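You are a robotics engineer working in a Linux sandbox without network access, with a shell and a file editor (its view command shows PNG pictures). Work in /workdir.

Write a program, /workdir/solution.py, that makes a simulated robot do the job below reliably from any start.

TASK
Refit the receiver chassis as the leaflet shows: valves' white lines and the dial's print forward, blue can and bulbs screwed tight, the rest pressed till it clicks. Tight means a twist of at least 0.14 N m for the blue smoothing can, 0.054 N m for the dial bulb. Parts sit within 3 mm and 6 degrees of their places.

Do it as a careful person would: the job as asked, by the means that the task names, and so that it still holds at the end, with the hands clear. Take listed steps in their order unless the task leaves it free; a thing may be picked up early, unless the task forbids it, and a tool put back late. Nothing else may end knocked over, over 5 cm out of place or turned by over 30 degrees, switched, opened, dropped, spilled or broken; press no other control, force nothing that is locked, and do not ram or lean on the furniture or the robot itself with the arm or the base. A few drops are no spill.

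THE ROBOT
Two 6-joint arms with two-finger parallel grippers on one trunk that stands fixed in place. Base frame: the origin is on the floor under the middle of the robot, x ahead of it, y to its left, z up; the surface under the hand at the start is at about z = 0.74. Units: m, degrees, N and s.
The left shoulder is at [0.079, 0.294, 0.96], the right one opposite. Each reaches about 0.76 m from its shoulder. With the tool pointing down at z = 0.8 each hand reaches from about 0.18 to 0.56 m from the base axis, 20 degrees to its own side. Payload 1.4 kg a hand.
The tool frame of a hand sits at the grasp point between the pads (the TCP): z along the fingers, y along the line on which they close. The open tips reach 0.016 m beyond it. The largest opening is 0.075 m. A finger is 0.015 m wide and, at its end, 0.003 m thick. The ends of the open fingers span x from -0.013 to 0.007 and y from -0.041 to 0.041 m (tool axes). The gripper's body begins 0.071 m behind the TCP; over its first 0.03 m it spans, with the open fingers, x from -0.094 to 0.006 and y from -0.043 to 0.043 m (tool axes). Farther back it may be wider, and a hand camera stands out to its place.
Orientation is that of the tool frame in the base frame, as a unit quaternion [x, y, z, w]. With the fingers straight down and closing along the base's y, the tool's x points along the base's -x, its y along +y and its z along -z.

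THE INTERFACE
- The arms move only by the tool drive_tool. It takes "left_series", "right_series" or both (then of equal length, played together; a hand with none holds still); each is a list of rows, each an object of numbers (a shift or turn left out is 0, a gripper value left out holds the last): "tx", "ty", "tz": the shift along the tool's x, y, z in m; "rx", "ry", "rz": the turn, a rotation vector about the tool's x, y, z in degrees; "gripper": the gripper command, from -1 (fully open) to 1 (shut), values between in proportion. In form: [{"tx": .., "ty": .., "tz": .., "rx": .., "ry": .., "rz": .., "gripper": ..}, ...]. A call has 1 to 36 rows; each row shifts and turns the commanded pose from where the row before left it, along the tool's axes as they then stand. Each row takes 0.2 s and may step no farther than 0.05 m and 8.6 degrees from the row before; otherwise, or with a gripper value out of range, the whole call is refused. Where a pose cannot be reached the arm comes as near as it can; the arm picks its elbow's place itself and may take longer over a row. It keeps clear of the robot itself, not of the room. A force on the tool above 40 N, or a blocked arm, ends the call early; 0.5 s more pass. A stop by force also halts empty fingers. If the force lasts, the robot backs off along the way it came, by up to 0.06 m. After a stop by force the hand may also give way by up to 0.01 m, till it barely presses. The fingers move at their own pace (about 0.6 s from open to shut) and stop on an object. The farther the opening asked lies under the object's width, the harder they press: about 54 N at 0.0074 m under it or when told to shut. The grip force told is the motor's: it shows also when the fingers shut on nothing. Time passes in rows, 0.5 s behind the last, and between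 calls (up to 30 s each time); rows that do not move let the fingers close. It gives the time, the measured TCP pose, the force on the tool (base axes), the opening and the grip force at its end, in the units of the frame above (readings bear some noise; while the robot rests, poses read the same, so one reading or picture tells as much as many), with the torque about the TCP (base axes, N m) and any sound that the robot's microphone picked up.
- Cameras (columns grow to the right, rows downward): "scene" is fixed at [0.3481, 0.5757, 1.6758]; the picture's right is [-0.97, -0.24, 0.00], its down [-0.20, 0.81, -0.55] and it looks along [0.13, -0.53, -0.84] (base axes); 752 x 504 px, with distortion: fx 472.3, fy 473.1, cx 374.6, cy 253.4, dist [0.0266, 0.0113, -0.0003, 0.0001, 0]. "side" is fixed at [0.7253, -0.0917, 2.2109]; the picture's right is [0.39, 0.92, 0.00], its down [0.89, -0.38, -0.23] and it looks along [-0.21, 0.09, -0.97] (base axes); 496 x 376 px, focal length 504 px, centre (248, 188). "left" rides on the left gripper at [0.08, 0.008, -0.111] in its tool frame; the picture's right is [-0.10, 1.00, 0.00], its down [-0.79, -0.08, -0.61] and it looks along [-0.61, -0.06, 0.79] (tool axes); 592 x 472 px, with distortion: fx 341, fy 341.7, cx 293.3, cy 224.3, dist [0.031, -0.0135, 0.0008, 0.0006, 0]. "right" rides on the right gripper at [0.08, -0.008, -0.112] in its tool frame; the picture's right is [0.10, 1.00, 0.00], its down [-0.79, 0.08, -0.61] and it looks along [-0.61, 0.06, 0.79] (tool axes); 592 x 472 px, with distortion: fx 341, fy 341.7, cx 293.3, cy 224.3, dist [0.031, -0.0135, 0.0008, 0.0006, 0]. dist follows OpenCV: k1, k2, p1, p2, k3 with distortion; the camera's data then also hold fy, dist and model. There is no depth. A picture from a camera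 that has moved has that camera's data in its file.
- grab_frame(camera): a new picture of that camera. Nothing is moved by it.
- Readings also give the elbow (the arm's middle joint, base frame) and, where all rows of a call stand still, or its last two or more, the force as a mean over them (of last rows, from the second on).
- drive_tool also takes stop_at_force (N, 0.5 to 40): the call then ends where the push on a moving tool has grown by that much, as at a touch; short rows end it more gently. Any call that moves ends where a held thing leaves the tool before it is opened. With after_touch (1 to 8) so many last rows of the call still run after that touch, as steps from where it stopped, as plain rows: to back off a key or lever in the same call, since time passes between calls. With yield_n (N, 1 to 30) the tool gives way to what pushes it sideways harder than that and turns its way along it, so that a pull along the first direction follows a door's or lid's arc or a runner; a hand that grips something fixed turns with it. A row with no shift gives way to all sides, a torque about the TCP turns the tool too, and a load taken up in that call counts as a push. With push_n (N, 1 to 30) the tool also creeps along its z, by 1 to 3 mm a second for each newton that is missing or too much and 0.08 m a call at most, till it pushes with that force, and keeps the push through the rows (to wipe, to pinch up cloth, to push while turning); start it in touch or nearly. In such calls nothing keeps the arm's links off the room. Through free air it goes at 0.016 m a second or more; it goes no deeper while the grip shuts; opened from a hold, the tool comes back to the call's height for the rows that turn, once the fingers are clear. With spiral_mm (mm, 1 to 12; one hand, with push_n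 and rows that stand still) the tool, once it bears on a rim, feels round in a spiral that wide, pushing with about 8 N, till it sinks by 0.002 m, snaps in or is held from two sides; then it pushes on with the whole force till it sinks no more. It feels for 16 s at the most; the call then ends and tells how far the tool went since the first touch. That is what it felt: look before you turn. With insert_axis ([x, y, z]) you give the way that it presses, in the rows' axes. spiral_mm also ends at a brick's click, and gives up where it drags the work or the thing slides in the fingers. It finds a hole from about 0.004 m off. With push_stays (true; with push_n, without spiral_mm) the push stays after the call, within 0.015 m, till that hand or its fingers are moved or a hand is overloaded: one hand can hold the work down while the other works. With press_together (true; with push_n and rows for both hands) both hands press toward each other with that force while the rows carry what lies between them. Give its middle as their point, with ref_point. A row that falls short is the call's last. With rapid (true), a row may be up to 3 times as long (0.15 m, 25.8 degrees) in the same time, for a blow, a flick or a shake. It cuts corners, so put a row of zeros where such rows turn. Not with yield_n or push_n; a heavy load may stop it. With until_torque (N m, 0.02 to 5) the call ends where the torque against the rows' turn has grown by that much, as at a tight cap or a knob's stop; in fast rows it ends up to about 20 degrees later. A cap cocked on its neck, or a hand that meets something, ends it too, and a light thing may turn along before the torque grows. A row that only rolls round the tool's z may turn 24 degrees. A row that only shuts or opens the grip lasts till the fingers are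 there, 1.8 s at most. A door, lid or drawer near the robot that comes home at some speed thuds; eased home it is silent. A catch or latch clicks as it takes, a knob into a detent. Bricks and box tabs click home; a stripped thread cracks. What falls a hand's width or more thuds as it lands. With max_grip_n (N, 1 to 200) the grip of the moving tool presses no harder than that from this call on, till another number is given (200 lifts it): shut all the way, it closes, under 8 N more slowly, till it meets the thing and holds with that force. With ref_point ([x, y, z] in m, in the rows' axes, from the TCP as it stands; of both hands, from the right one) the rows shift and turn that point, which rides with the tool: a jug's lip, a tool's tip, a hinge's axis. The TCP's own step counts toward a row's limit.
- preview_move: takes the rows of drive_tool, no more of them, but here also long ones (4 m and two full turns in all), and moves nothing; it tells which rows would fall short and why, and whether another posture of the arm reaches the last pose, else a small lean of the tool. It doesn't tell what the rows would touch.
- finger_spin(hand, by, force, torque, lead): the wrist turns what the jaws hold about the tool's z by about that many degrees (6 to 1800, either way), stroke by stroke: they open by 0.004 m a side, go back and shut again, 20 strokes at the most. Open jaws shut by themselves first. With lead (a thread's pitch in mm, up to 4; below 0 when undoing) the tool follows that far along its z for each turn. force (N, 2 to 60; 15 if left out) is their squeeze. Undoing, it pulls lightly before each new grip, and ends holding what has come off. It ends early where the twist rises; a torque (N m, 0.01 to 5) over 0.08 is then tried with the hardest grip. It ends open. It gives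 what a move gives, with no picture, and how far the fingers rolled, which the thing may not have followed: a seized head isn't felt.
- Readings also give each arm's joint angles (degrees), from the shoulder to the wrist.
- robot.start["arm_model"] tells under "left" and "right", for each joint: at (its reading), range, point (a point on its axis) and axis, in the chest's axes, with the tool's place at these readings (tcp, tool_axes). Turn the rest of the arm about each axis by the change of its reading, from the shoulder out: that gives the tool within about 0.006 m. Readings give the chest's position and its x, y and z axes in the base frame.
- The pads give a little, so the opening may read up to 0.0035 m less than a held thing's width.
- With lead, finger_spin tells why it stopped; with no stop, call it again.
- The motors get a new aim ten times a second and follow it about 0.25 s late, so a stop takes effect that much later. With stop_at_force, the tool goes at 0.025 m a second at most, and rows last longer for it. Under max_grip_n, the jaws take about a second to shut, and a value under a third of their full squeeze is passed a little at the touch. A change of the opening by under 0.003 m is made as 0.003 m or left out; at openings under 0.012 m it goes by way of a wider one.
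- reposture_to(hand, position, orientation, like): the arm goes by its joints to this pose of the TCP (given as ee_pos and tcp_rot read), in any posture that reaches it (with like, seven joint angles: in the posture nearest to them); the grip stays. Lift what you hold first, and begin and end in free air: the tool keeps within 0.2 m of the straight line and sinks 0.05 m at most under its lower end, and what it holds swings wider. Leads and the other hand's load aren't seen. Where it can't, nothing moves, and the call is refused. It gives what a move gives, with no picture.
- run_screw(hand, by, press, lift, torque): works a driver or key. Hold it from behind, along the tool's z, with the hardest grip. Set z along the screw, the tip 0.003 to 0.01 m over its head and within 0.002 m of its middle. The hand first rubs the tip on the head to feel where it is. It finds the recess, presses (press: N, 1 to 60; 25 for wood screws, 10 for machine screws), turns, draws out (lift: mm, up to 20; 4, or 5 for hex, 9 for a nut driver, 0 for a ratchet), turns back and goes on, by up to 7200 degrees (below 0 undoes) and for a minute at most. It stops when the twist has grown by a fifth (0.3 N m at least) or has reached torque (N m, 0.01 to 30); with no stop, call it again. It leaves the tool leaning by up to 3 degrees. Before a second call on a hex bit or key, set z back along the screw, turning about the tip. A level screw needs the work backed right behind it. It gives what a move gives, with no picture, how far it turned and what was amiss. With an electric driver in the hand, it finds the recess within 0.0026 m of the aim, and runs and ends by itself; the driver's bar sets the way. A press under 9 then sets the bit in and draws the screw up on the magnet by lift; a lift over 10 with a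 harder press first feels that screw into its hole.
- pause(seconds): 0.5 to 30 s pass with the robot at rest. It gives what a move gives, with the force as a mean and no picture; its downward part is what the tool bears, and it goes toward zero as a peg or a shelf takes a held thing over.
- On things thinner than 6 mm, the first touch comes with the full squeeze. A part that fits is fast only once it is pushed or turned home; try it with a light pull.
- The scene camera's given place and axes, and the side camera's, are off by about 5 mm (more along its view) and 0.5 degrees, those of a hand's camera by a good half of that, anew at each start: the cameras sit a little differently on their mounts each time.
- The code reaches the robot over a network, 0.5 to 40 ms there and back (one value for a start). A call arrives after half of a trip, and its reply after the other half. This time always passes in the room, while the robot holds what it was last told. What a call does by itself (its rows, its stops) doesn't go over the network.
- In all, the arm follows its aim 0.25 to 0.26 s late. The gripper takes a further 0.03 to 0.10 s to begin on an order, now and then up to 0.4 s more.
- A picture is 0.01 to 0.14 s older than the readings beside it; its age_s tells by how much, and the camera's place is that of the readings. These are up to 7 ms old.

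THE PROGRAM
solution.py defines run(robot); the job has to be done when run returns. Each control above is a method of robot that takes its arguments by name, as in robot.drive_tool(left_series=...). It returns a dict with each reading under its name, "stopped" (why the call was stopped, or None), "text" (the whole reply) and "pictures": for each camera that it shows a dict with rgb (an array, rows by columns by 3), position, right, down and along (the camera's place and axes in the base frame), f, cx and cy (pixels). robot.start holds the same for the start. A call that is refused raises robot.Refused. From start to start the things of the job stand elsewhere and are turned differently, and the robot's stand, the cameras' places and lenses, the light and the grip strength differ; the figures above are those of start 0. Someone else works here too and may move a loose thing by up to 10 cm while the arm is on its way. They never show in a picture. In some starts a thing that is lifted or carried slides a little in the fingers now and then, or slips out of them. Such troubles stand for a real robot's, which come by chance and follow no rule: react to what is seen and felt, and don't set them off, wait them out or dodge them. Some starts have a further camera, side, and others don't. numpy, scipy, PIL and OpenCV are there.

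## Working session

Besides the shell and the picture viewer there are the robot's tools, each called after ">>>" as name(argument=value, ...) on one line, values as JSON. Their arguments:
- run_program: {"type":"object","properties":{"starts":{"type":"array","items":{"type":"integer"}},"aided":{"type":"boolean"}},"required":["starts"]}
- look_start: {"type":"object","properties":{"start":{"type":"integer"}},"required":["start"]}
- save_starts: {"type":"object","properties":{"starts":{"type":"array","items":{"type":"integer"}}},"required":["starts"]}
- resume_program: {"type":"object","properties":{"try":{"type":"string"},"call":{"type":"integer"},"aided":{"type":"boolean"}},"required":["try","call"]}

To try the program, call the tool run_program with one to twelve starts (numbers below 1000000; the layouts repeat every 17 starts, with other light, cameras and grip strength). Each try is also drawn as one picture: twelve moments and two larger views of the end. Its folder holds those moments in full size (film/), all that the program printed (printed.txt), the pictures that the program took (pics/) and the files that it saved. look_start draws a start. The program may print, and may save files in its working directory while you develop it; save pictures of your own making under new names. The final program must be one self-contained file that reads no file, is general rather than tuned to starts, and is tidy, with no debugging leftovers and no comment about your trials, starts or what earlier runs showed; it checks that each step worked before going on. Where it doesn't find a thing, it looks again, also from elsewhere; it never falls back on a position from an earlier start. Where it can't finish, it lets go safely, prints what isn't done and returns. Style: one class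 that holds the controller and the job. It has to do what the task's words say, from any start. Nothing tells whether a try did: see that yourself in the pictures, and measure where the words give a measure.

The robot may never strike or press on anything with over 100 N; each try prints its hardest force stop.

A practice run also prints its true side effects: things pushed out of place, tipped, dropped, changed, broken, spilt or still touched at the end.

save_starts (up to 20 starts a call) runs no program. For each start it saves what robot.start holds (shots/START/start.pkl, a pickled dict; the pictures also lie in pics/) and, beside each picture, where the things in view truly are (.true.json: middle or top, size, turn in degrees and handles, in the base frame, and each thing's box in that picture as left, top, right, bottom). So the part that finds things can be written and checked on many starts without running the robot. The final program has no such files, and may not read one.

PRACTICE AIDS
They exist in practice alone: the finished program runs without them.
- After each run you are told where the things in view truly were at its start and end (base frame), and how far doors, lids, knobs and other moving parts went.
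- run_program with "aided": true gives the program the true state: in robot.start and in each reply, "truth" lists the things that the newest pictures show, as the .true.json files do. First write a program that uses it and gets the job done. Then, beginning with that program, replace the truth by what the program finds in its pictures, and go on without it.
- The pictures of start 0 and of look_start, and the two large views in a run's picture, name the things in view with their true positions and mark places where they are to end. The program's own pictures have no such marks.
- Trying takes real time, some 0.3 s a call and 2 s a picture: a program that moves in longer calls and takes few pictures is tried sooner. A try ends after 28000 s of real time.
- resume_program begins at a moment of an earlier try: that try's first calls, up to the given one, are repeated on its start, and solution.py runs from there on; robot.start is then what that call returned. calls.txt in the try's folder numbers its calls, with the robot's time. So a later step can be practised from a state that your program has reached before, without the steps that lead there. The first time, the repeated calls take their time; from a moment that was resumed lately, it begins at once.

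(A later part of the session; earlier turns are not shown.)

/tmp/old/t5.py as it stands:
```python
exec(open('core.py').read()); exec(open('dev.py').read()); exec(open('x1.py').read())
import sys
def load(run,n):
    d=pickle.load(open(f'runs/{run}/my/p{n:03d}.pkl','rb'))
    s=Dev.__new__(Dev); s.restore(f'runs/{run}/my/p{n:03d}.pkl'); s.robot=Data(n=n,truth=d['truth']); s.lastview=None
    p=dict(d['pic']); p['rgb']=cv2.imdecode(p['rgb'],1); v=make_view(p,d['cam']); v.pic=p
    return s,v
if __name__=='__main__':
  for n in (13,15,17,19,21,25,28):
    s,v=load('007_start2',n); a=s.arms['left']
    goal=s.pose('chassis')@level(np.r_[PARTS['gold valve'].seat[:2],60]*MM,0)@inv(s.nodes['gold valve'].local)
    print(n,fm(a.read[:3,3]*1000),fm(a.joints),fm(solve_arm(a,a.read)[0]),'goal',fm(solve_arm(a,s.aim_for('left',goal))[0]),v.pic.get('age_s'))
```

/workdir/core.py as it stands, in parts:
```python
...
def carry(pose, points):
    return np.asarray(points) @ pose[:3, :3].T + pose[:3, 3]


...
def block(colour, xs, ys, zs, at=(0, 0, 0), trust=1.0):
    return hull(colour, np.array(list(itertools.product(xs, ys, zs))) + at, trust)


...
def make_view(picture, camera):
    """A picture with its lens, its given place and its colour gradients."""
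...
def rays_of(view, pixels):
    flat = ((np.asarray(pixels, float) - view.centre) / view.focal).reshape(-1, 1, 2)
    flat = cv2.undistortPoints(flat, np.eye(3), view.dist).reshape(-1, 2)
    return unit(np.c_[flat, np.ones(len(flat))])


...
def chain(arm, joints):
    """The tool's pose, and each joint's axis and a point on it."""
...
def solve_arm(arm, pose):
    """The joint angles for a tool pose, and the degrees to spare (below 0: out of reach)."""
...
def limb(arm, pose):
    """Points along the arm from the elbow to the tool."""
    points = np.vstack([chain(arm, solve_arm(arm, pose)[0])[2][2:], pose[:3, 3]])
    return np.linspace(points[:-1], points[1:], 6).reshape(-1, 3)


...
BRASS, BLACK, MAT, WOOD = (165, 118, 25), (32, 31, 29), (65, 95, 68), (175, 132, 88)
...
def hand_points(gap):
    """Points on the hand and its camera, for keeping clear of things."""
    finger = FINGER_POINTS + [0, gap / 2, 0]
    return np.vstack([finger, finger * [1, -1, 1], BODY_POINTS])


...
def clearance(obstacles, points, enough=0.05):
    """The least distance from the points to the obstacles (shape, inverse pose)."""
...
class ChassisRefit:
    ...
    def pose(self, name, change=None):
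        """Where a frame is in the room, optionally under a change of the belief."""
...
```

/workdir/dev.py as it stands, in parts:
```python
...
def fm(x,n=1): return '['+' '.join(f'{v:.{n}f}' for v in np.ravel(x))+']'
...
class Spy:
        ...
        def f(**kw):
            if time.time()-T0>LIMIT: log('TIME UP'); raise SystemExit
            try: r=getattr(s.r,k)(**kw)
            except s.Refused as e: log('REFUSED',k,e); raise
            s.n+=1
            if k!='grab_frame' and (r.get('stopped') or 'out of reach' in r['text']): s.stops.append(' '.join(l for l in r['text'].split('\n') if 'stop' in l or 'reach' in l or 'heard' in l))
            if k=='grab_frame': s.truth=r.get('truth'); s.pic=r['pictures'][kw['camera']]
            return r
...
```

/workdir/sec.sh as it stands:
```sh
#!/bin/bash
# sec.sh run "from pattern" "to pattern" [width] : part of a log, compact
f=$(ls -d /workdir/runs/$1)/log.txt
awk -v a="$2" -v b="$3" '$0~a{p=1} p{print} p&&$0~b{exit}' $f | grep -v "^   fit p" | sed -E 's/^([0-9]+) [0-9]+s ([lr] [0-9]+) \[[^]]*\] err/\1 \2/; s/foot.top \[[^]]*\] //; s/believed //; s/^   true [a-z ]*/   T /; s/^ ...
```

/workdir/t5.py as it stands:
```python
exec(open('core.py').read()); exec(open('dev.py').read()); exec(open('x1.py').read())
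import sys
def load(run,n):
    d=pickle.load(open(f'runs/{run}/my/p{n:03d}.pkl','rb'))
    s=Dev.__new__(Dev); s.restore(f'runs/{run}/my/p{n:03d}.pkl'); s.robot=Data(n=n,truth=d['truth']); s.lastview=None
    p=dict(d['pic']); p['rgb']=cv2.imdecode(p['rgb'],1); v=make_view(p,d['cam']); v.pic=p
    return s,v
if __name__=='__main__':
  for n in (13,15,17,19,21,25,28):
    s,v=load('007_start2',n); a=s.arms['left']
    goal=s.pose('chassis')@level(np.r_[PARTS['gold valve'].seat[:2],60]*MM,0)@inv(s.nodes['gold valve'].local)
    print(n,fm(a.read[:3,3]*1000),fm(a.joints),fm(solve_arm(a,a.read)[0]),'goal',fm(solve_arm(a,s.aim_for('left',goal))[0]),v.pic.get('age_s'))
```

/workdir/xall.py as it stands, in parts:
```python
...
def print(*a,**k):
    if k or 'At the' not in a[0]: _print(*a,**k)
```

View /workdir/v/a.png

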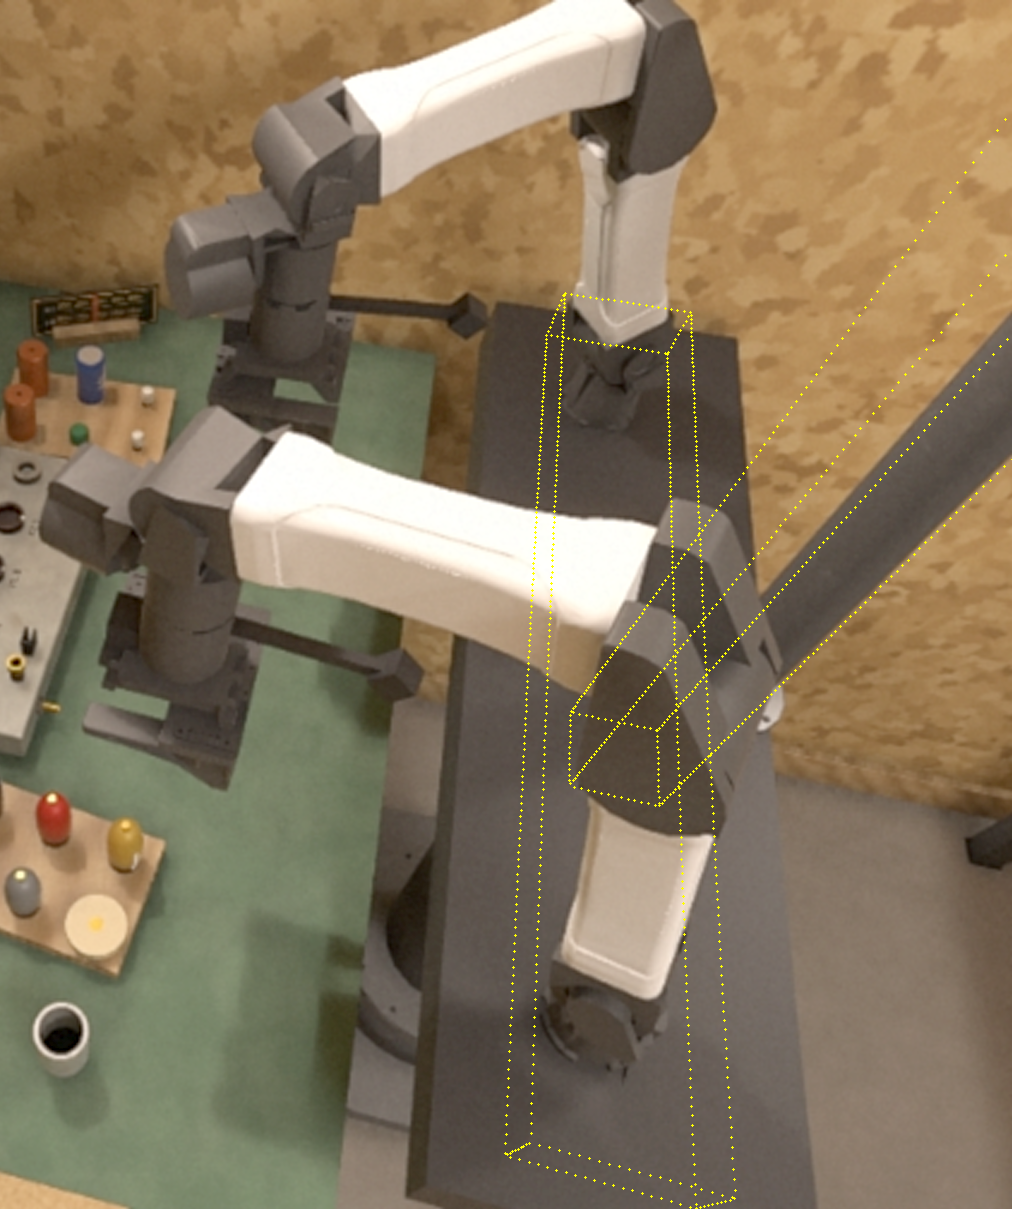

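View /workdir/v/b.png

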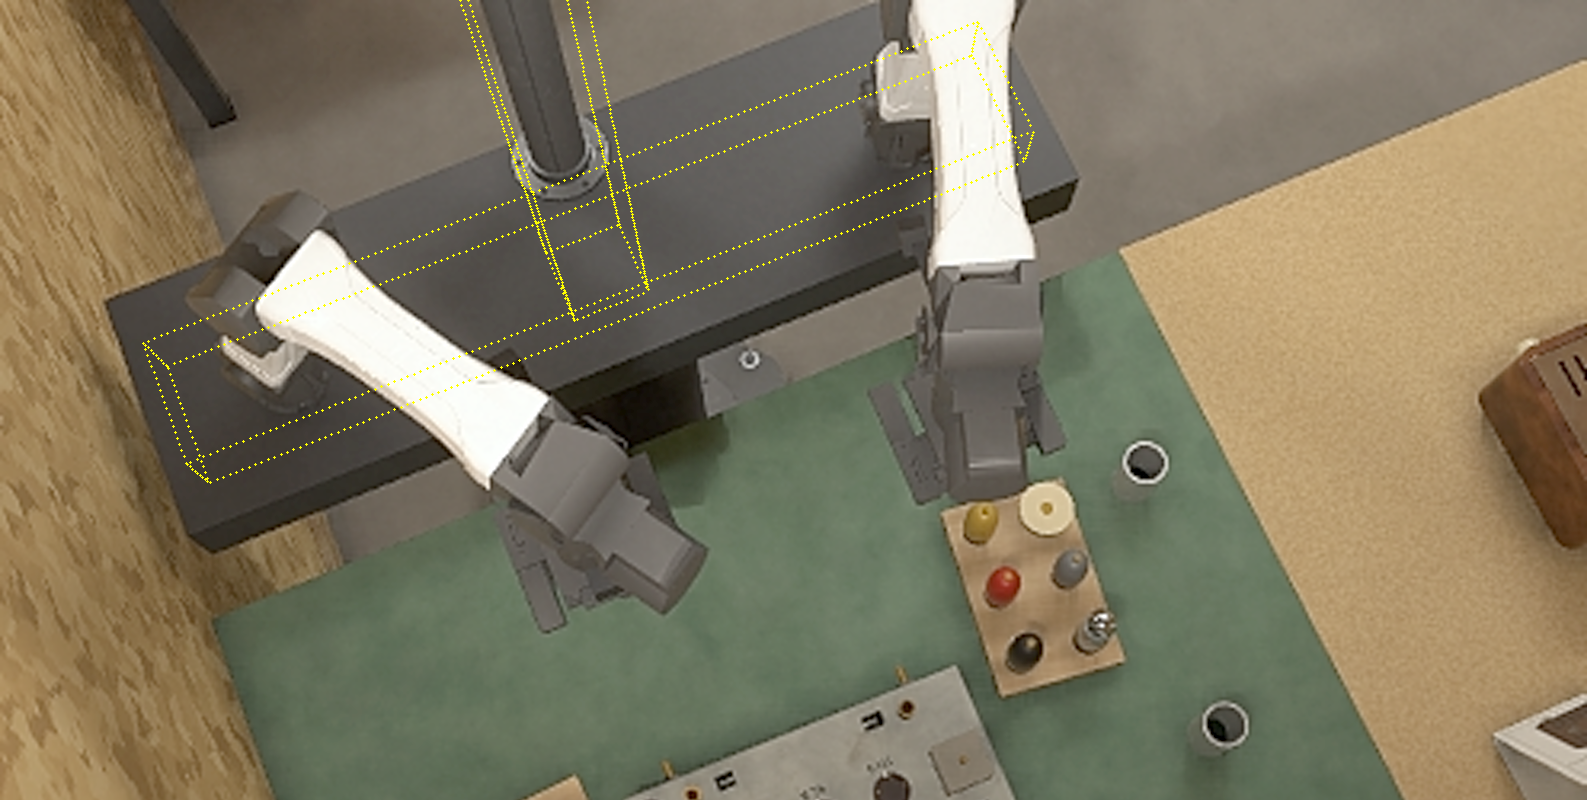

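```bash
cd /workdir && cat > t44.py <<'EOF'
from t5 import *
st=pickle.load(open('shots/0/start.pkl','rb'))
V=[make_view(st['pictures'][c],c) for c in ('scene','side')]
def tri(a,b):
    A=0;B=0
    for v,p in zip(V,(np.array(a)/2.4+[330,0]-.5,np.array(b)/3.2-.5)):
        d=v.pose[:3,:3]@rays_of(v,[p])[0]; M=np.eye(3)-np.outer(d,d); A=A+M; B=B+M@v.pose[:3,3]
    return np.linalg.solve(A,B)*1000
print(tri((497,303),(182,530)),tri((428,1196),(1078,180)),tri((408,1195),(1074,206)),tri((738,338),(105,300)),tri((745,700),(560,158)))
import glob
def calls(run):
    C=[]
    with open(f'runs/{run}/my/calls.pkl','rb') as h:
        try:
            while 1: C.append(pickle.load(h))
        except EOFError: return C
def show(run,ns):
    A=pickle.load(open(glob.glob(f'runs/{run}/my/ck*.pkl')[0],'rb'))['arms']
    for c in calls(run):
        if c['n'] in ns:
            a=A[c['h']]
            for k in ('read','aim'):
                P=carry(c[k],hand_points(.04)); L=limb(a,c[k]); S=[([block(BLACK,(-70,160),(-430,430),(810,870))],np.eye(4))]
                pts=chain(a,solve_arm(a,c[k])[0])[2]; up=np.linspace(pts[1],pts[2],12)
                print(run,c['n'],k,fm(solve_arm(a,c[k])[0],0),'cam',fm(carry(c[k],(.088,0,-.121))*1000,0),'wrist',fm(pts[3]*1000,0),fm(pts[4]*1000,0),'slab hand %.0f limb %.0f'%(clearance(S,P,1)*1000,clearance(S,L,1)*1000),'upper arm %.0f %.0f'%(cdist(up,P).min()*1000,cdist(up,L[6:]).min()*1000))
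show('043_start66',(122,125,128)); show('043_start64',(278,565)); show('042_start62',(133,137,139)); show('037_start39',(175,177)); show('033_start18',(1582,))
EOF
python t44.py; sed -n 125,128p runs/043_start66/calls.txt | cut -c1-200
```

```text
[ 165.95 -430.43  849.78] [164.38 436.09 846.12] [171.65 433.76 812.27] [ -69.7  -427.65  852.96] [-54.17   2.09 839.5 ]
043_start66 122 read [66 34 151 -65 154 22] cam [186 69 752] wrist [145 112 928] [180 36 924] slab hand -11 limb 45 upper arm 190 69
043_start66 122 aim [66 35 151 -64 155 23] cam [184 67 751] wrist [144 110 928] [178 33 923] slab hand -13 limb 43 upper arm 192 69
043_start66 125 read [66 35 151 -65 154 22] cam [184 70 750] wrist [145 112 926] [179 36 922] slab hand -12 limb 44 upper arm 191 69
043_start66 125 aim [67 45 148 -73 157 22] cam [184 60 720] wrist [141 105 894] [173 28 891] slab hand -27 limb 23 upper arm 197 73
043_start66 128 read [64 25 152 -51 154 29] cam [184 71 775] wrist [149 115 958] [185 40 946] slab hand 11 limb 60 upper arm 189 67
043_start66 128 aim [65 -4 143 -18 154 22] cam [187 69 903] wrist [147 111 1079] [182 35 1075] slab hand 25 limb 164 upper arm 208 79
043_start64 278 read [61 -1 153 -31 134 23] cam [174 84 858] wrist [149 139 1035] [190 66 1031] slab hand -5 limb 121 upper arm 177 66
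043_start64 278 aim [63 20 159 -61 136 22] cam [167 85 788] wrist [139 144 963] [177 69 963] slab hand 6 limb 62 upper arm 166 59
043_start64 565 read [65 -26 152 10 127 33] cam [100 -139 914] wrist [117 -176 1101] [150 -104 1075] slab hand 30 limb 94 upper arm 126 67
043_start64 565 aim [65 -26 152 10 127 33] cam [100 -138 914] wrist [117 -176 1101] [150 -103 1075] slab hand 30 limb 94 upper arm 126 67
042_start62 133 read [49 22 169 -84 98 1] cam [196 148 791] wrist [145 201 953] [198 139 968] slab hand 16 limb 75 upper arm 140 42
042_start62 133 aim [49 22 169 -84 98 1] cam [198 145 793] wrist [145 200 953] [199 138 970] slab hand 16 limb 77 upper arm 141 42
042_start62 137 read [50 32 164 -87 99 1] cam [205 136 767] wrist [157 185 931] [211 121 944] slab hand 8 limb 61 upper arm 156 51
042_start62 137 aim [50 32 164 -87 100 1] cam [207 133 769] wrist [158 184 932] [211 121 946] slab hand 10 limb 62 upper arm 156 51
042_start62 139 read [50 35 163 -90 100 1] cam [207 133 761] wrist [158 184 924] [211 120 938] slab hand 3 limb 54 upper arm 155 52
042_start62 139 aim [50 36 163 -88 100 1] cam [202 139 756] wrist [158 184 922] [212 121 932] slab hand 1 limb 52 upper arm 157 52
037_start39 175 read [-28 -53 143 65 101 31] cam [95 -253 1012] wrist [108 -326 1179] [168 -358 1130] slab hand 58 limb 75 upper arm 42 79
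037_start39 175 aim [-47 -71 151 63 89 -3] cam [34 -280 973] wrist [60 -300 1147] [113 -355 1112] slab hand 45 limb 59 upper arm 6 69
037_start39 177 read [-29 -53 143 65 101 31] cam [95 -254 1012] wrist [108 -326 1179] [167 -359 1129] slab hand 58 limb 75 upper arm 42 79
037_start39 177 aim [7 -18 139 54 89 -37] cam [156 -366 1006] wrist [239 -278 1138] [285 -272 1068] slab hand 54 limb 75 upper arm 87 83
033_start18 1582 read [-16 -32 141 43 90 -2] cam [125 324 993] wrist [186 336 1160] [252 355 1113] slab hand 102 limb 111 upper arm 42 81
033_start18 1582 aim [-18 -41 146 47 90 -2] cam [95 317 985] wrist [155 330 1151] [221 351 1104] slab hand 70 limb 80 upper arm 17 74
125 320.6 s reposture_to
126 321.3 s reposture_to
127 323.4 s drive_tool
128 324.1 s reposture_to
```

```bash
cd /workdir && ls runs/043_start69/my/o1[0-2]*.jpg | tr '\n' ' '; python -c "
import cv2,numpy as np,glob
r='runs/043_start69/my/'
x=[f for f in sorted(glob.glob(r+'o*.jpg')) if 100<=int(f.split('/o')[-1][:-4])<=122]
ims=[cv2.putText(cv2.resize(cv2.imread(f),(490,380)),f[-7:-4],(5,20),0,.7,(0,255,255),2) for f in x][:12]
ims+=[0*ims[0]]*(12-len(ims))
cv2.imwrite('v/a.png',np.vstack([np.hstack(ims[i:i+4]) for i in (0,4,8)]))"
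```

```text
runs/043_start69/my/o1000.jpg runs/043_start69/my/o102.jpg runs/043_start69/my/o103.jpg runs/043_start69/my/o105.jpg runs/043_start69/my/o107.jpg runs/043_start69/my/o109.jpg runs/043_start69/my/o111.jpg runs/043_start69/my/o113.jpg runs/043_start69/my/o115.jpg runs/043_start69/my/o116.jpg runs/043_start69/my/o118.jpg runs/043_start69/my/o120.jpg runs/043_start69/my/o122.jpg runs/043_start69/my/o124.jpg 
```

View /workdir/v/a.png

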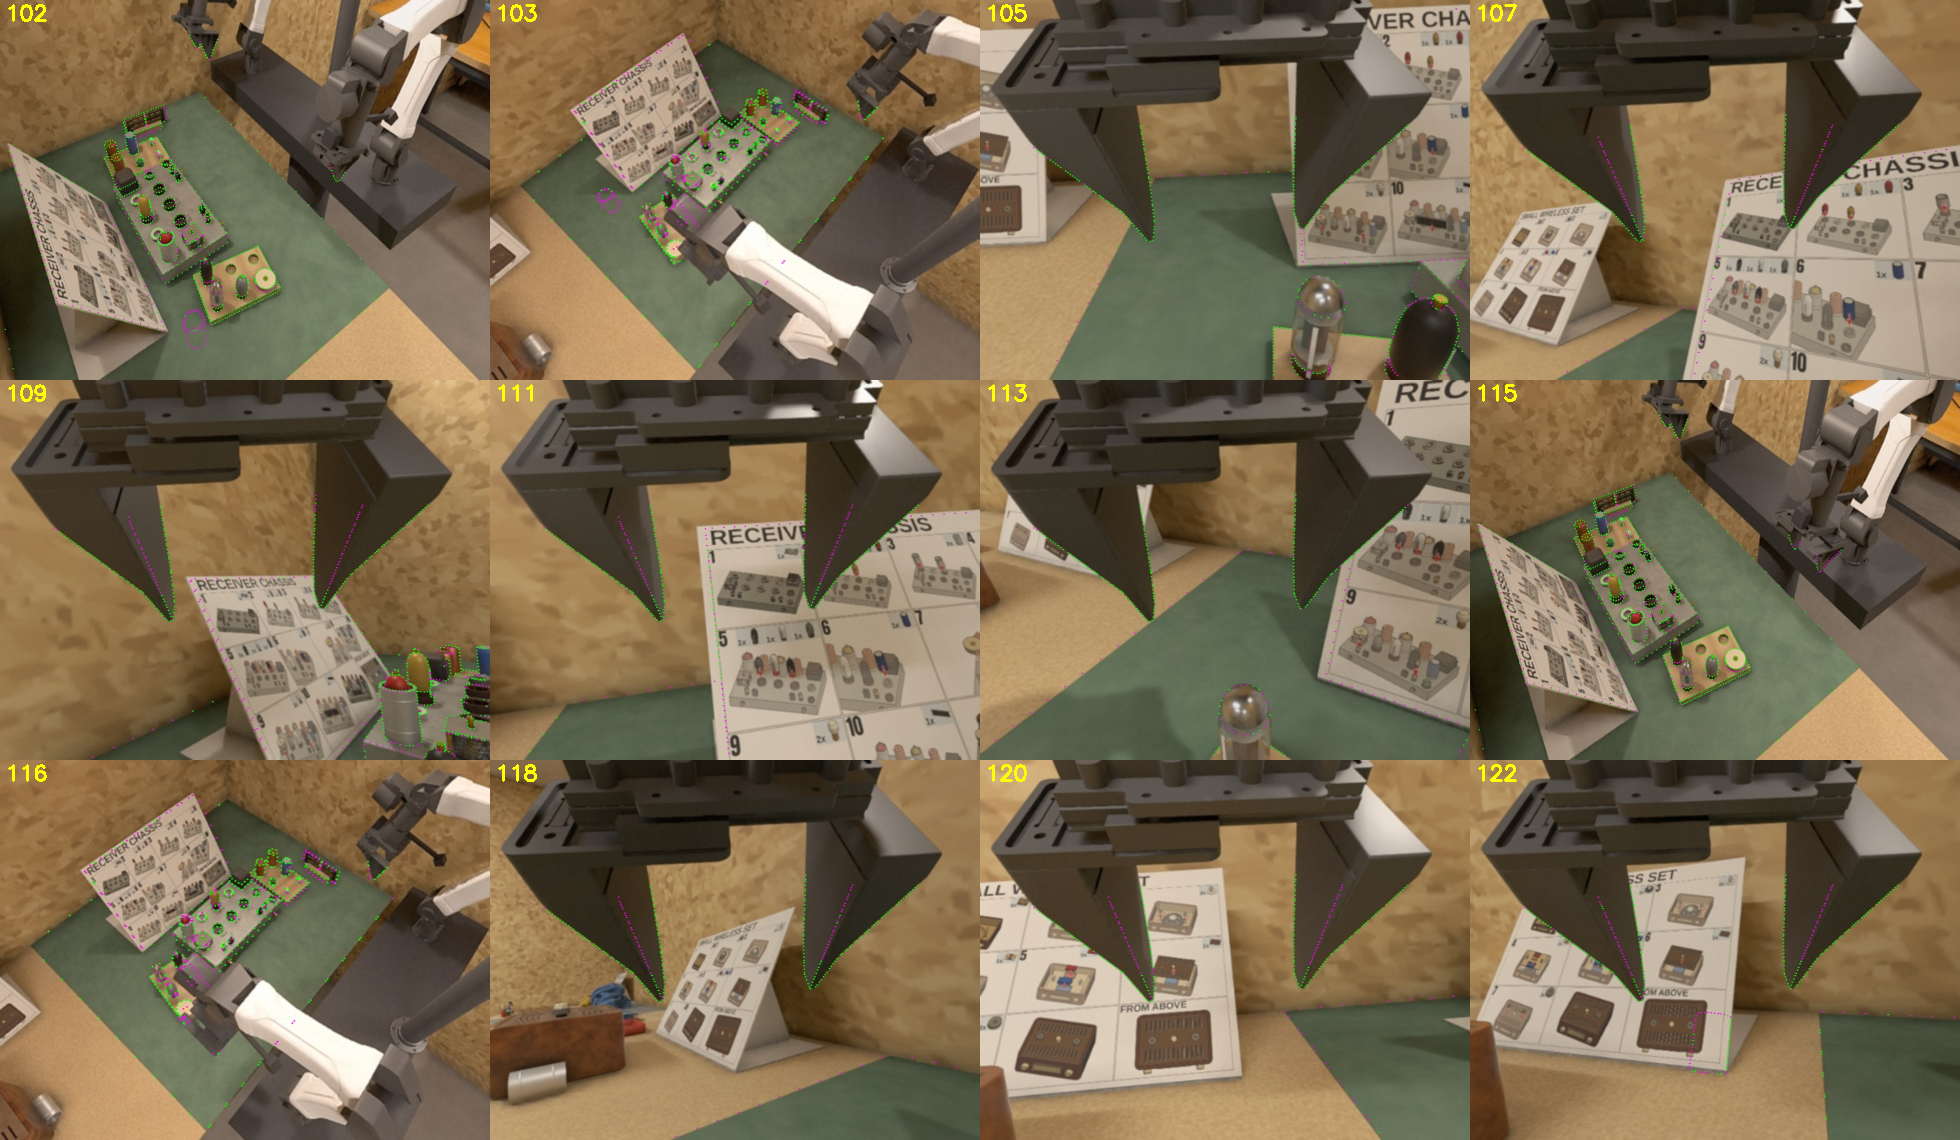

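```bash
cd /workdir && ./sec.sh 043_start69 "^84[3-4] " "^85[6-7] " 150 | head -30; echo; ./sec.sh 043_start69 "=== screw second bulb" "=== fetch" 150 | grep -v "^ p\|gap 2[89]" | tail -22; echo; ./sec.sh 043_start67 "^44[23] " "^45[45] " 150 | head -14
```

```text
844 r 17 z816.8 [10.0 7.2 22.1 3.1 -3.4 0] F [0 0 1] [.07 -.08 -.01] gap 12.9 56.6  
 p845r off [1.9 2.0] h 63.0 tilt 1.1 ch .58 held .57
 T [493 93 819] yaw 171 tilt 4 | [496.1 97.8 818.5] yaw 38 tilt 1.1 
846 r 1 z803.6 [4.8 2.4 8.9 1.2 -1.4 .0] F [0 -1 2] [-.04 .03 .01] gap 29.0 .0  
847 r 10 z832.7 [1.2 -2.1 -1.5 -.4 -.2 -.2] F [1 1 -1] [.01 -.01 .00] gap 29.0 .0  
 p848r first bulb .28 in hand [7.6 2.8 22.3]
LEFT first bulb 
SEAT first bulb [0 .0 6.2 -.1 0 0]
 T [493 93 815] yaw 172 tilt 0 | [494.3 95.9 817.7] yaw 38 tilt .1 
=== screw first bulb (call 848)
PLAN first bulb turning left lean 5 turn 60 yaw 0 skew 0 sweep 172.5 ease .76
849 r 31 z977.0 [-1.7 -.9 .2 -.2 -.2 -.2] F [-1 -1 -1] [-.01 .00 .01] gap 29.0 .1  
850 l 18 z883.8 [1.1 1.2 .9 .0 -.3 .1] F [-7 3 -1] [.02 -.01 .03] gap 29.4 .1  
 p851l first bulb .26 in hand [1.7 -.3 55.6]
852 l 10 z836.4 [.2 .7 -.7 .1 .0 -.1] F [1 -0 -0] [-.01 .00 .01] gap 29.4 .0  
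 p853l first bulb .12 in hand [-3.6 .1 8.8]
TROUBLE <run_path>.Trouble: the first bulb is not where it was
=== draw_back (call 853)
855 l 16 z907.9 [.7 .7 -1.6 -.1 -.1 .3] F [8 -3 1] [.01 .06 .04] gap 29.4 .1  
857 l 18 z985.9 [-.6 .7 1.4 .1 .2 -.1] F [1 -1 -0] [.00 .02 .02] gap 29.4 .1  

=== screw second bulb (call 982)
PLAN second bulb turning right lean 10 turn 112 yaw 0 skew 0 sweep 180.0 ease .73
989 r 1 z829.9 [-.1 -.8 -.8 .2 .1 -.1] F [2 0 0] [.01 .06 .00] gap 13.6 33.0  
990 r 34 z828.9 [1.7 1.7 4.5 .4 -.6 .5] F [1 0 2] [-.03 .03 .00] gap 13.6 33.4  
995 r 1 z830.7 [-.6 .8 .8 .2 -.1 .0] F [-2 -1 -0] [-.01 .03 .03] gap 13.6 33.9  
996 r 34 z829.8 [1.3 1.0 4.2 .3 -.7 .4] F [-6 -2 1] [-.05 -.06 .06] gap 13.6 34.5  
1001 r 1 z829.3 [-.5 1.3 .3 .2 -.5 0] F [6 2 1] [.04 -.01 .06] gap 13.6 35.2  
1002 r 9 z828.7 [1.3 .3 6.1 .2 -.6 .3] F [-0 -0 1] [-.06 -.05 .06] gap 13.6 35.9  
1003 r 9 z828.8 [1.5 .8 5.8 .4 -.9 .3] F [-1 0 2] [-.05 .02 .02] gap 13.6 36.1  
1004 r 8 z828.8 [1.5 1.2 5.4 .6 -1.0 .3] F [1 1 2] [-.10 .00 .09] gap 13.6 36.4  
1005 r 8 z828.8 [2.3 1.6 5.3 .7 -.7 .2] F [-0 -1 -0] [-.04 .04 .02] gap 13.6 35.6  
1006 r 8 z828.5 [2.5 1.2 5.0 .6 -.7 .2] F [-0 -1 1] [-.05 .06 -.01] gap 13.6 35.6  
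TIME UP

443 r 14 z851.5 [1.1 1.3 1.5 .1 -.1 -.1] F [-2 0 -1] [.00 -.01 .00] gap 50.9 .1  
 p444r voltage plug .43 in hand [-3.4 50.5 89.8]
445 r 14 z771.5 [1.6 -.5 11.1 -.9 -.3 .1] F [-8 -0 3] [.03 .02 .03] gap 50.9 .1  
 p446r voltage plug .29 in hand [-12.1 2.2 27.5]
447 r 7 z771.5 [2.4 -1.0 18.6 -1.6 -.3 .2] F [-3 2 5] [.07 .07 -.03] gap 50.9 .0  
 p448r voltage plug .29 in hand [-12.1 2.2 27.5]
449 r 7 z771.6 [2.3 -.6 18.8 -1.8 -.7 .2] F [0 2 5] [.09 .14 -.01] gap 50.8 .0  
 p450r voltage plug .26 in hand [-12.0 2.4 27.7]
451 r 7 z772.2 [2.5 -1.1 19.4 -1.7 -.5 -.2] F [5 3 3] [.13 .16 .03] gap 50.8 .1  
 p452r voltage plug .27 in hand [-12.1 2.5 27.5]
453 r 7 z772.2 [2.2 -1.3 18.8 -1.6 -.7 -.1] F [6 2 2] [.03 .13 -.01] gap 50.9 .0  
 p454r voltage plug .28 in hand [-12.1 2.6 27.6]
TROUBLE <run_path>.Trouble: the fingers do not get to the voltage plug
=== draw_back (call 454)
```

```bash
cd /workdir && cat > mo.py <<'EOF'
import cv2,numpy as np,sys,glob
ims=[]
for a in sys.argv[1:]:
    r,n=a.split(':')
    f=f'runs/{r}/my/o{int(n):03d}.jpg' if int(n)>0 else sorted(glob.glob(f'runs/{r}/my/o*.jpg'),key=lambda f:int(f.split('/o')[-1][:-4]))[int(n)]
    ims.append(cv2.putText(cv2.resize(cv2.imread(f),(640,510),interpolation=cv2.INTER_AREA),a,(5,20),0,.7,(0,255,255),2))
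w=3 if len(ims)>4 else 2
ims+=[0*ims[0]]*(-len(ims)%w)
cv2.imwrite('v/a.png',np.vstack([np.hstack(ims[i:i+w]) for i in range(0,len(ims),w)]))
EOF
python mo.py 043_start67:446 043_start69:853 043_start66:655 043_start66:-1 043_start67:-2 043_start64:-2
```

```text
(no output)
```

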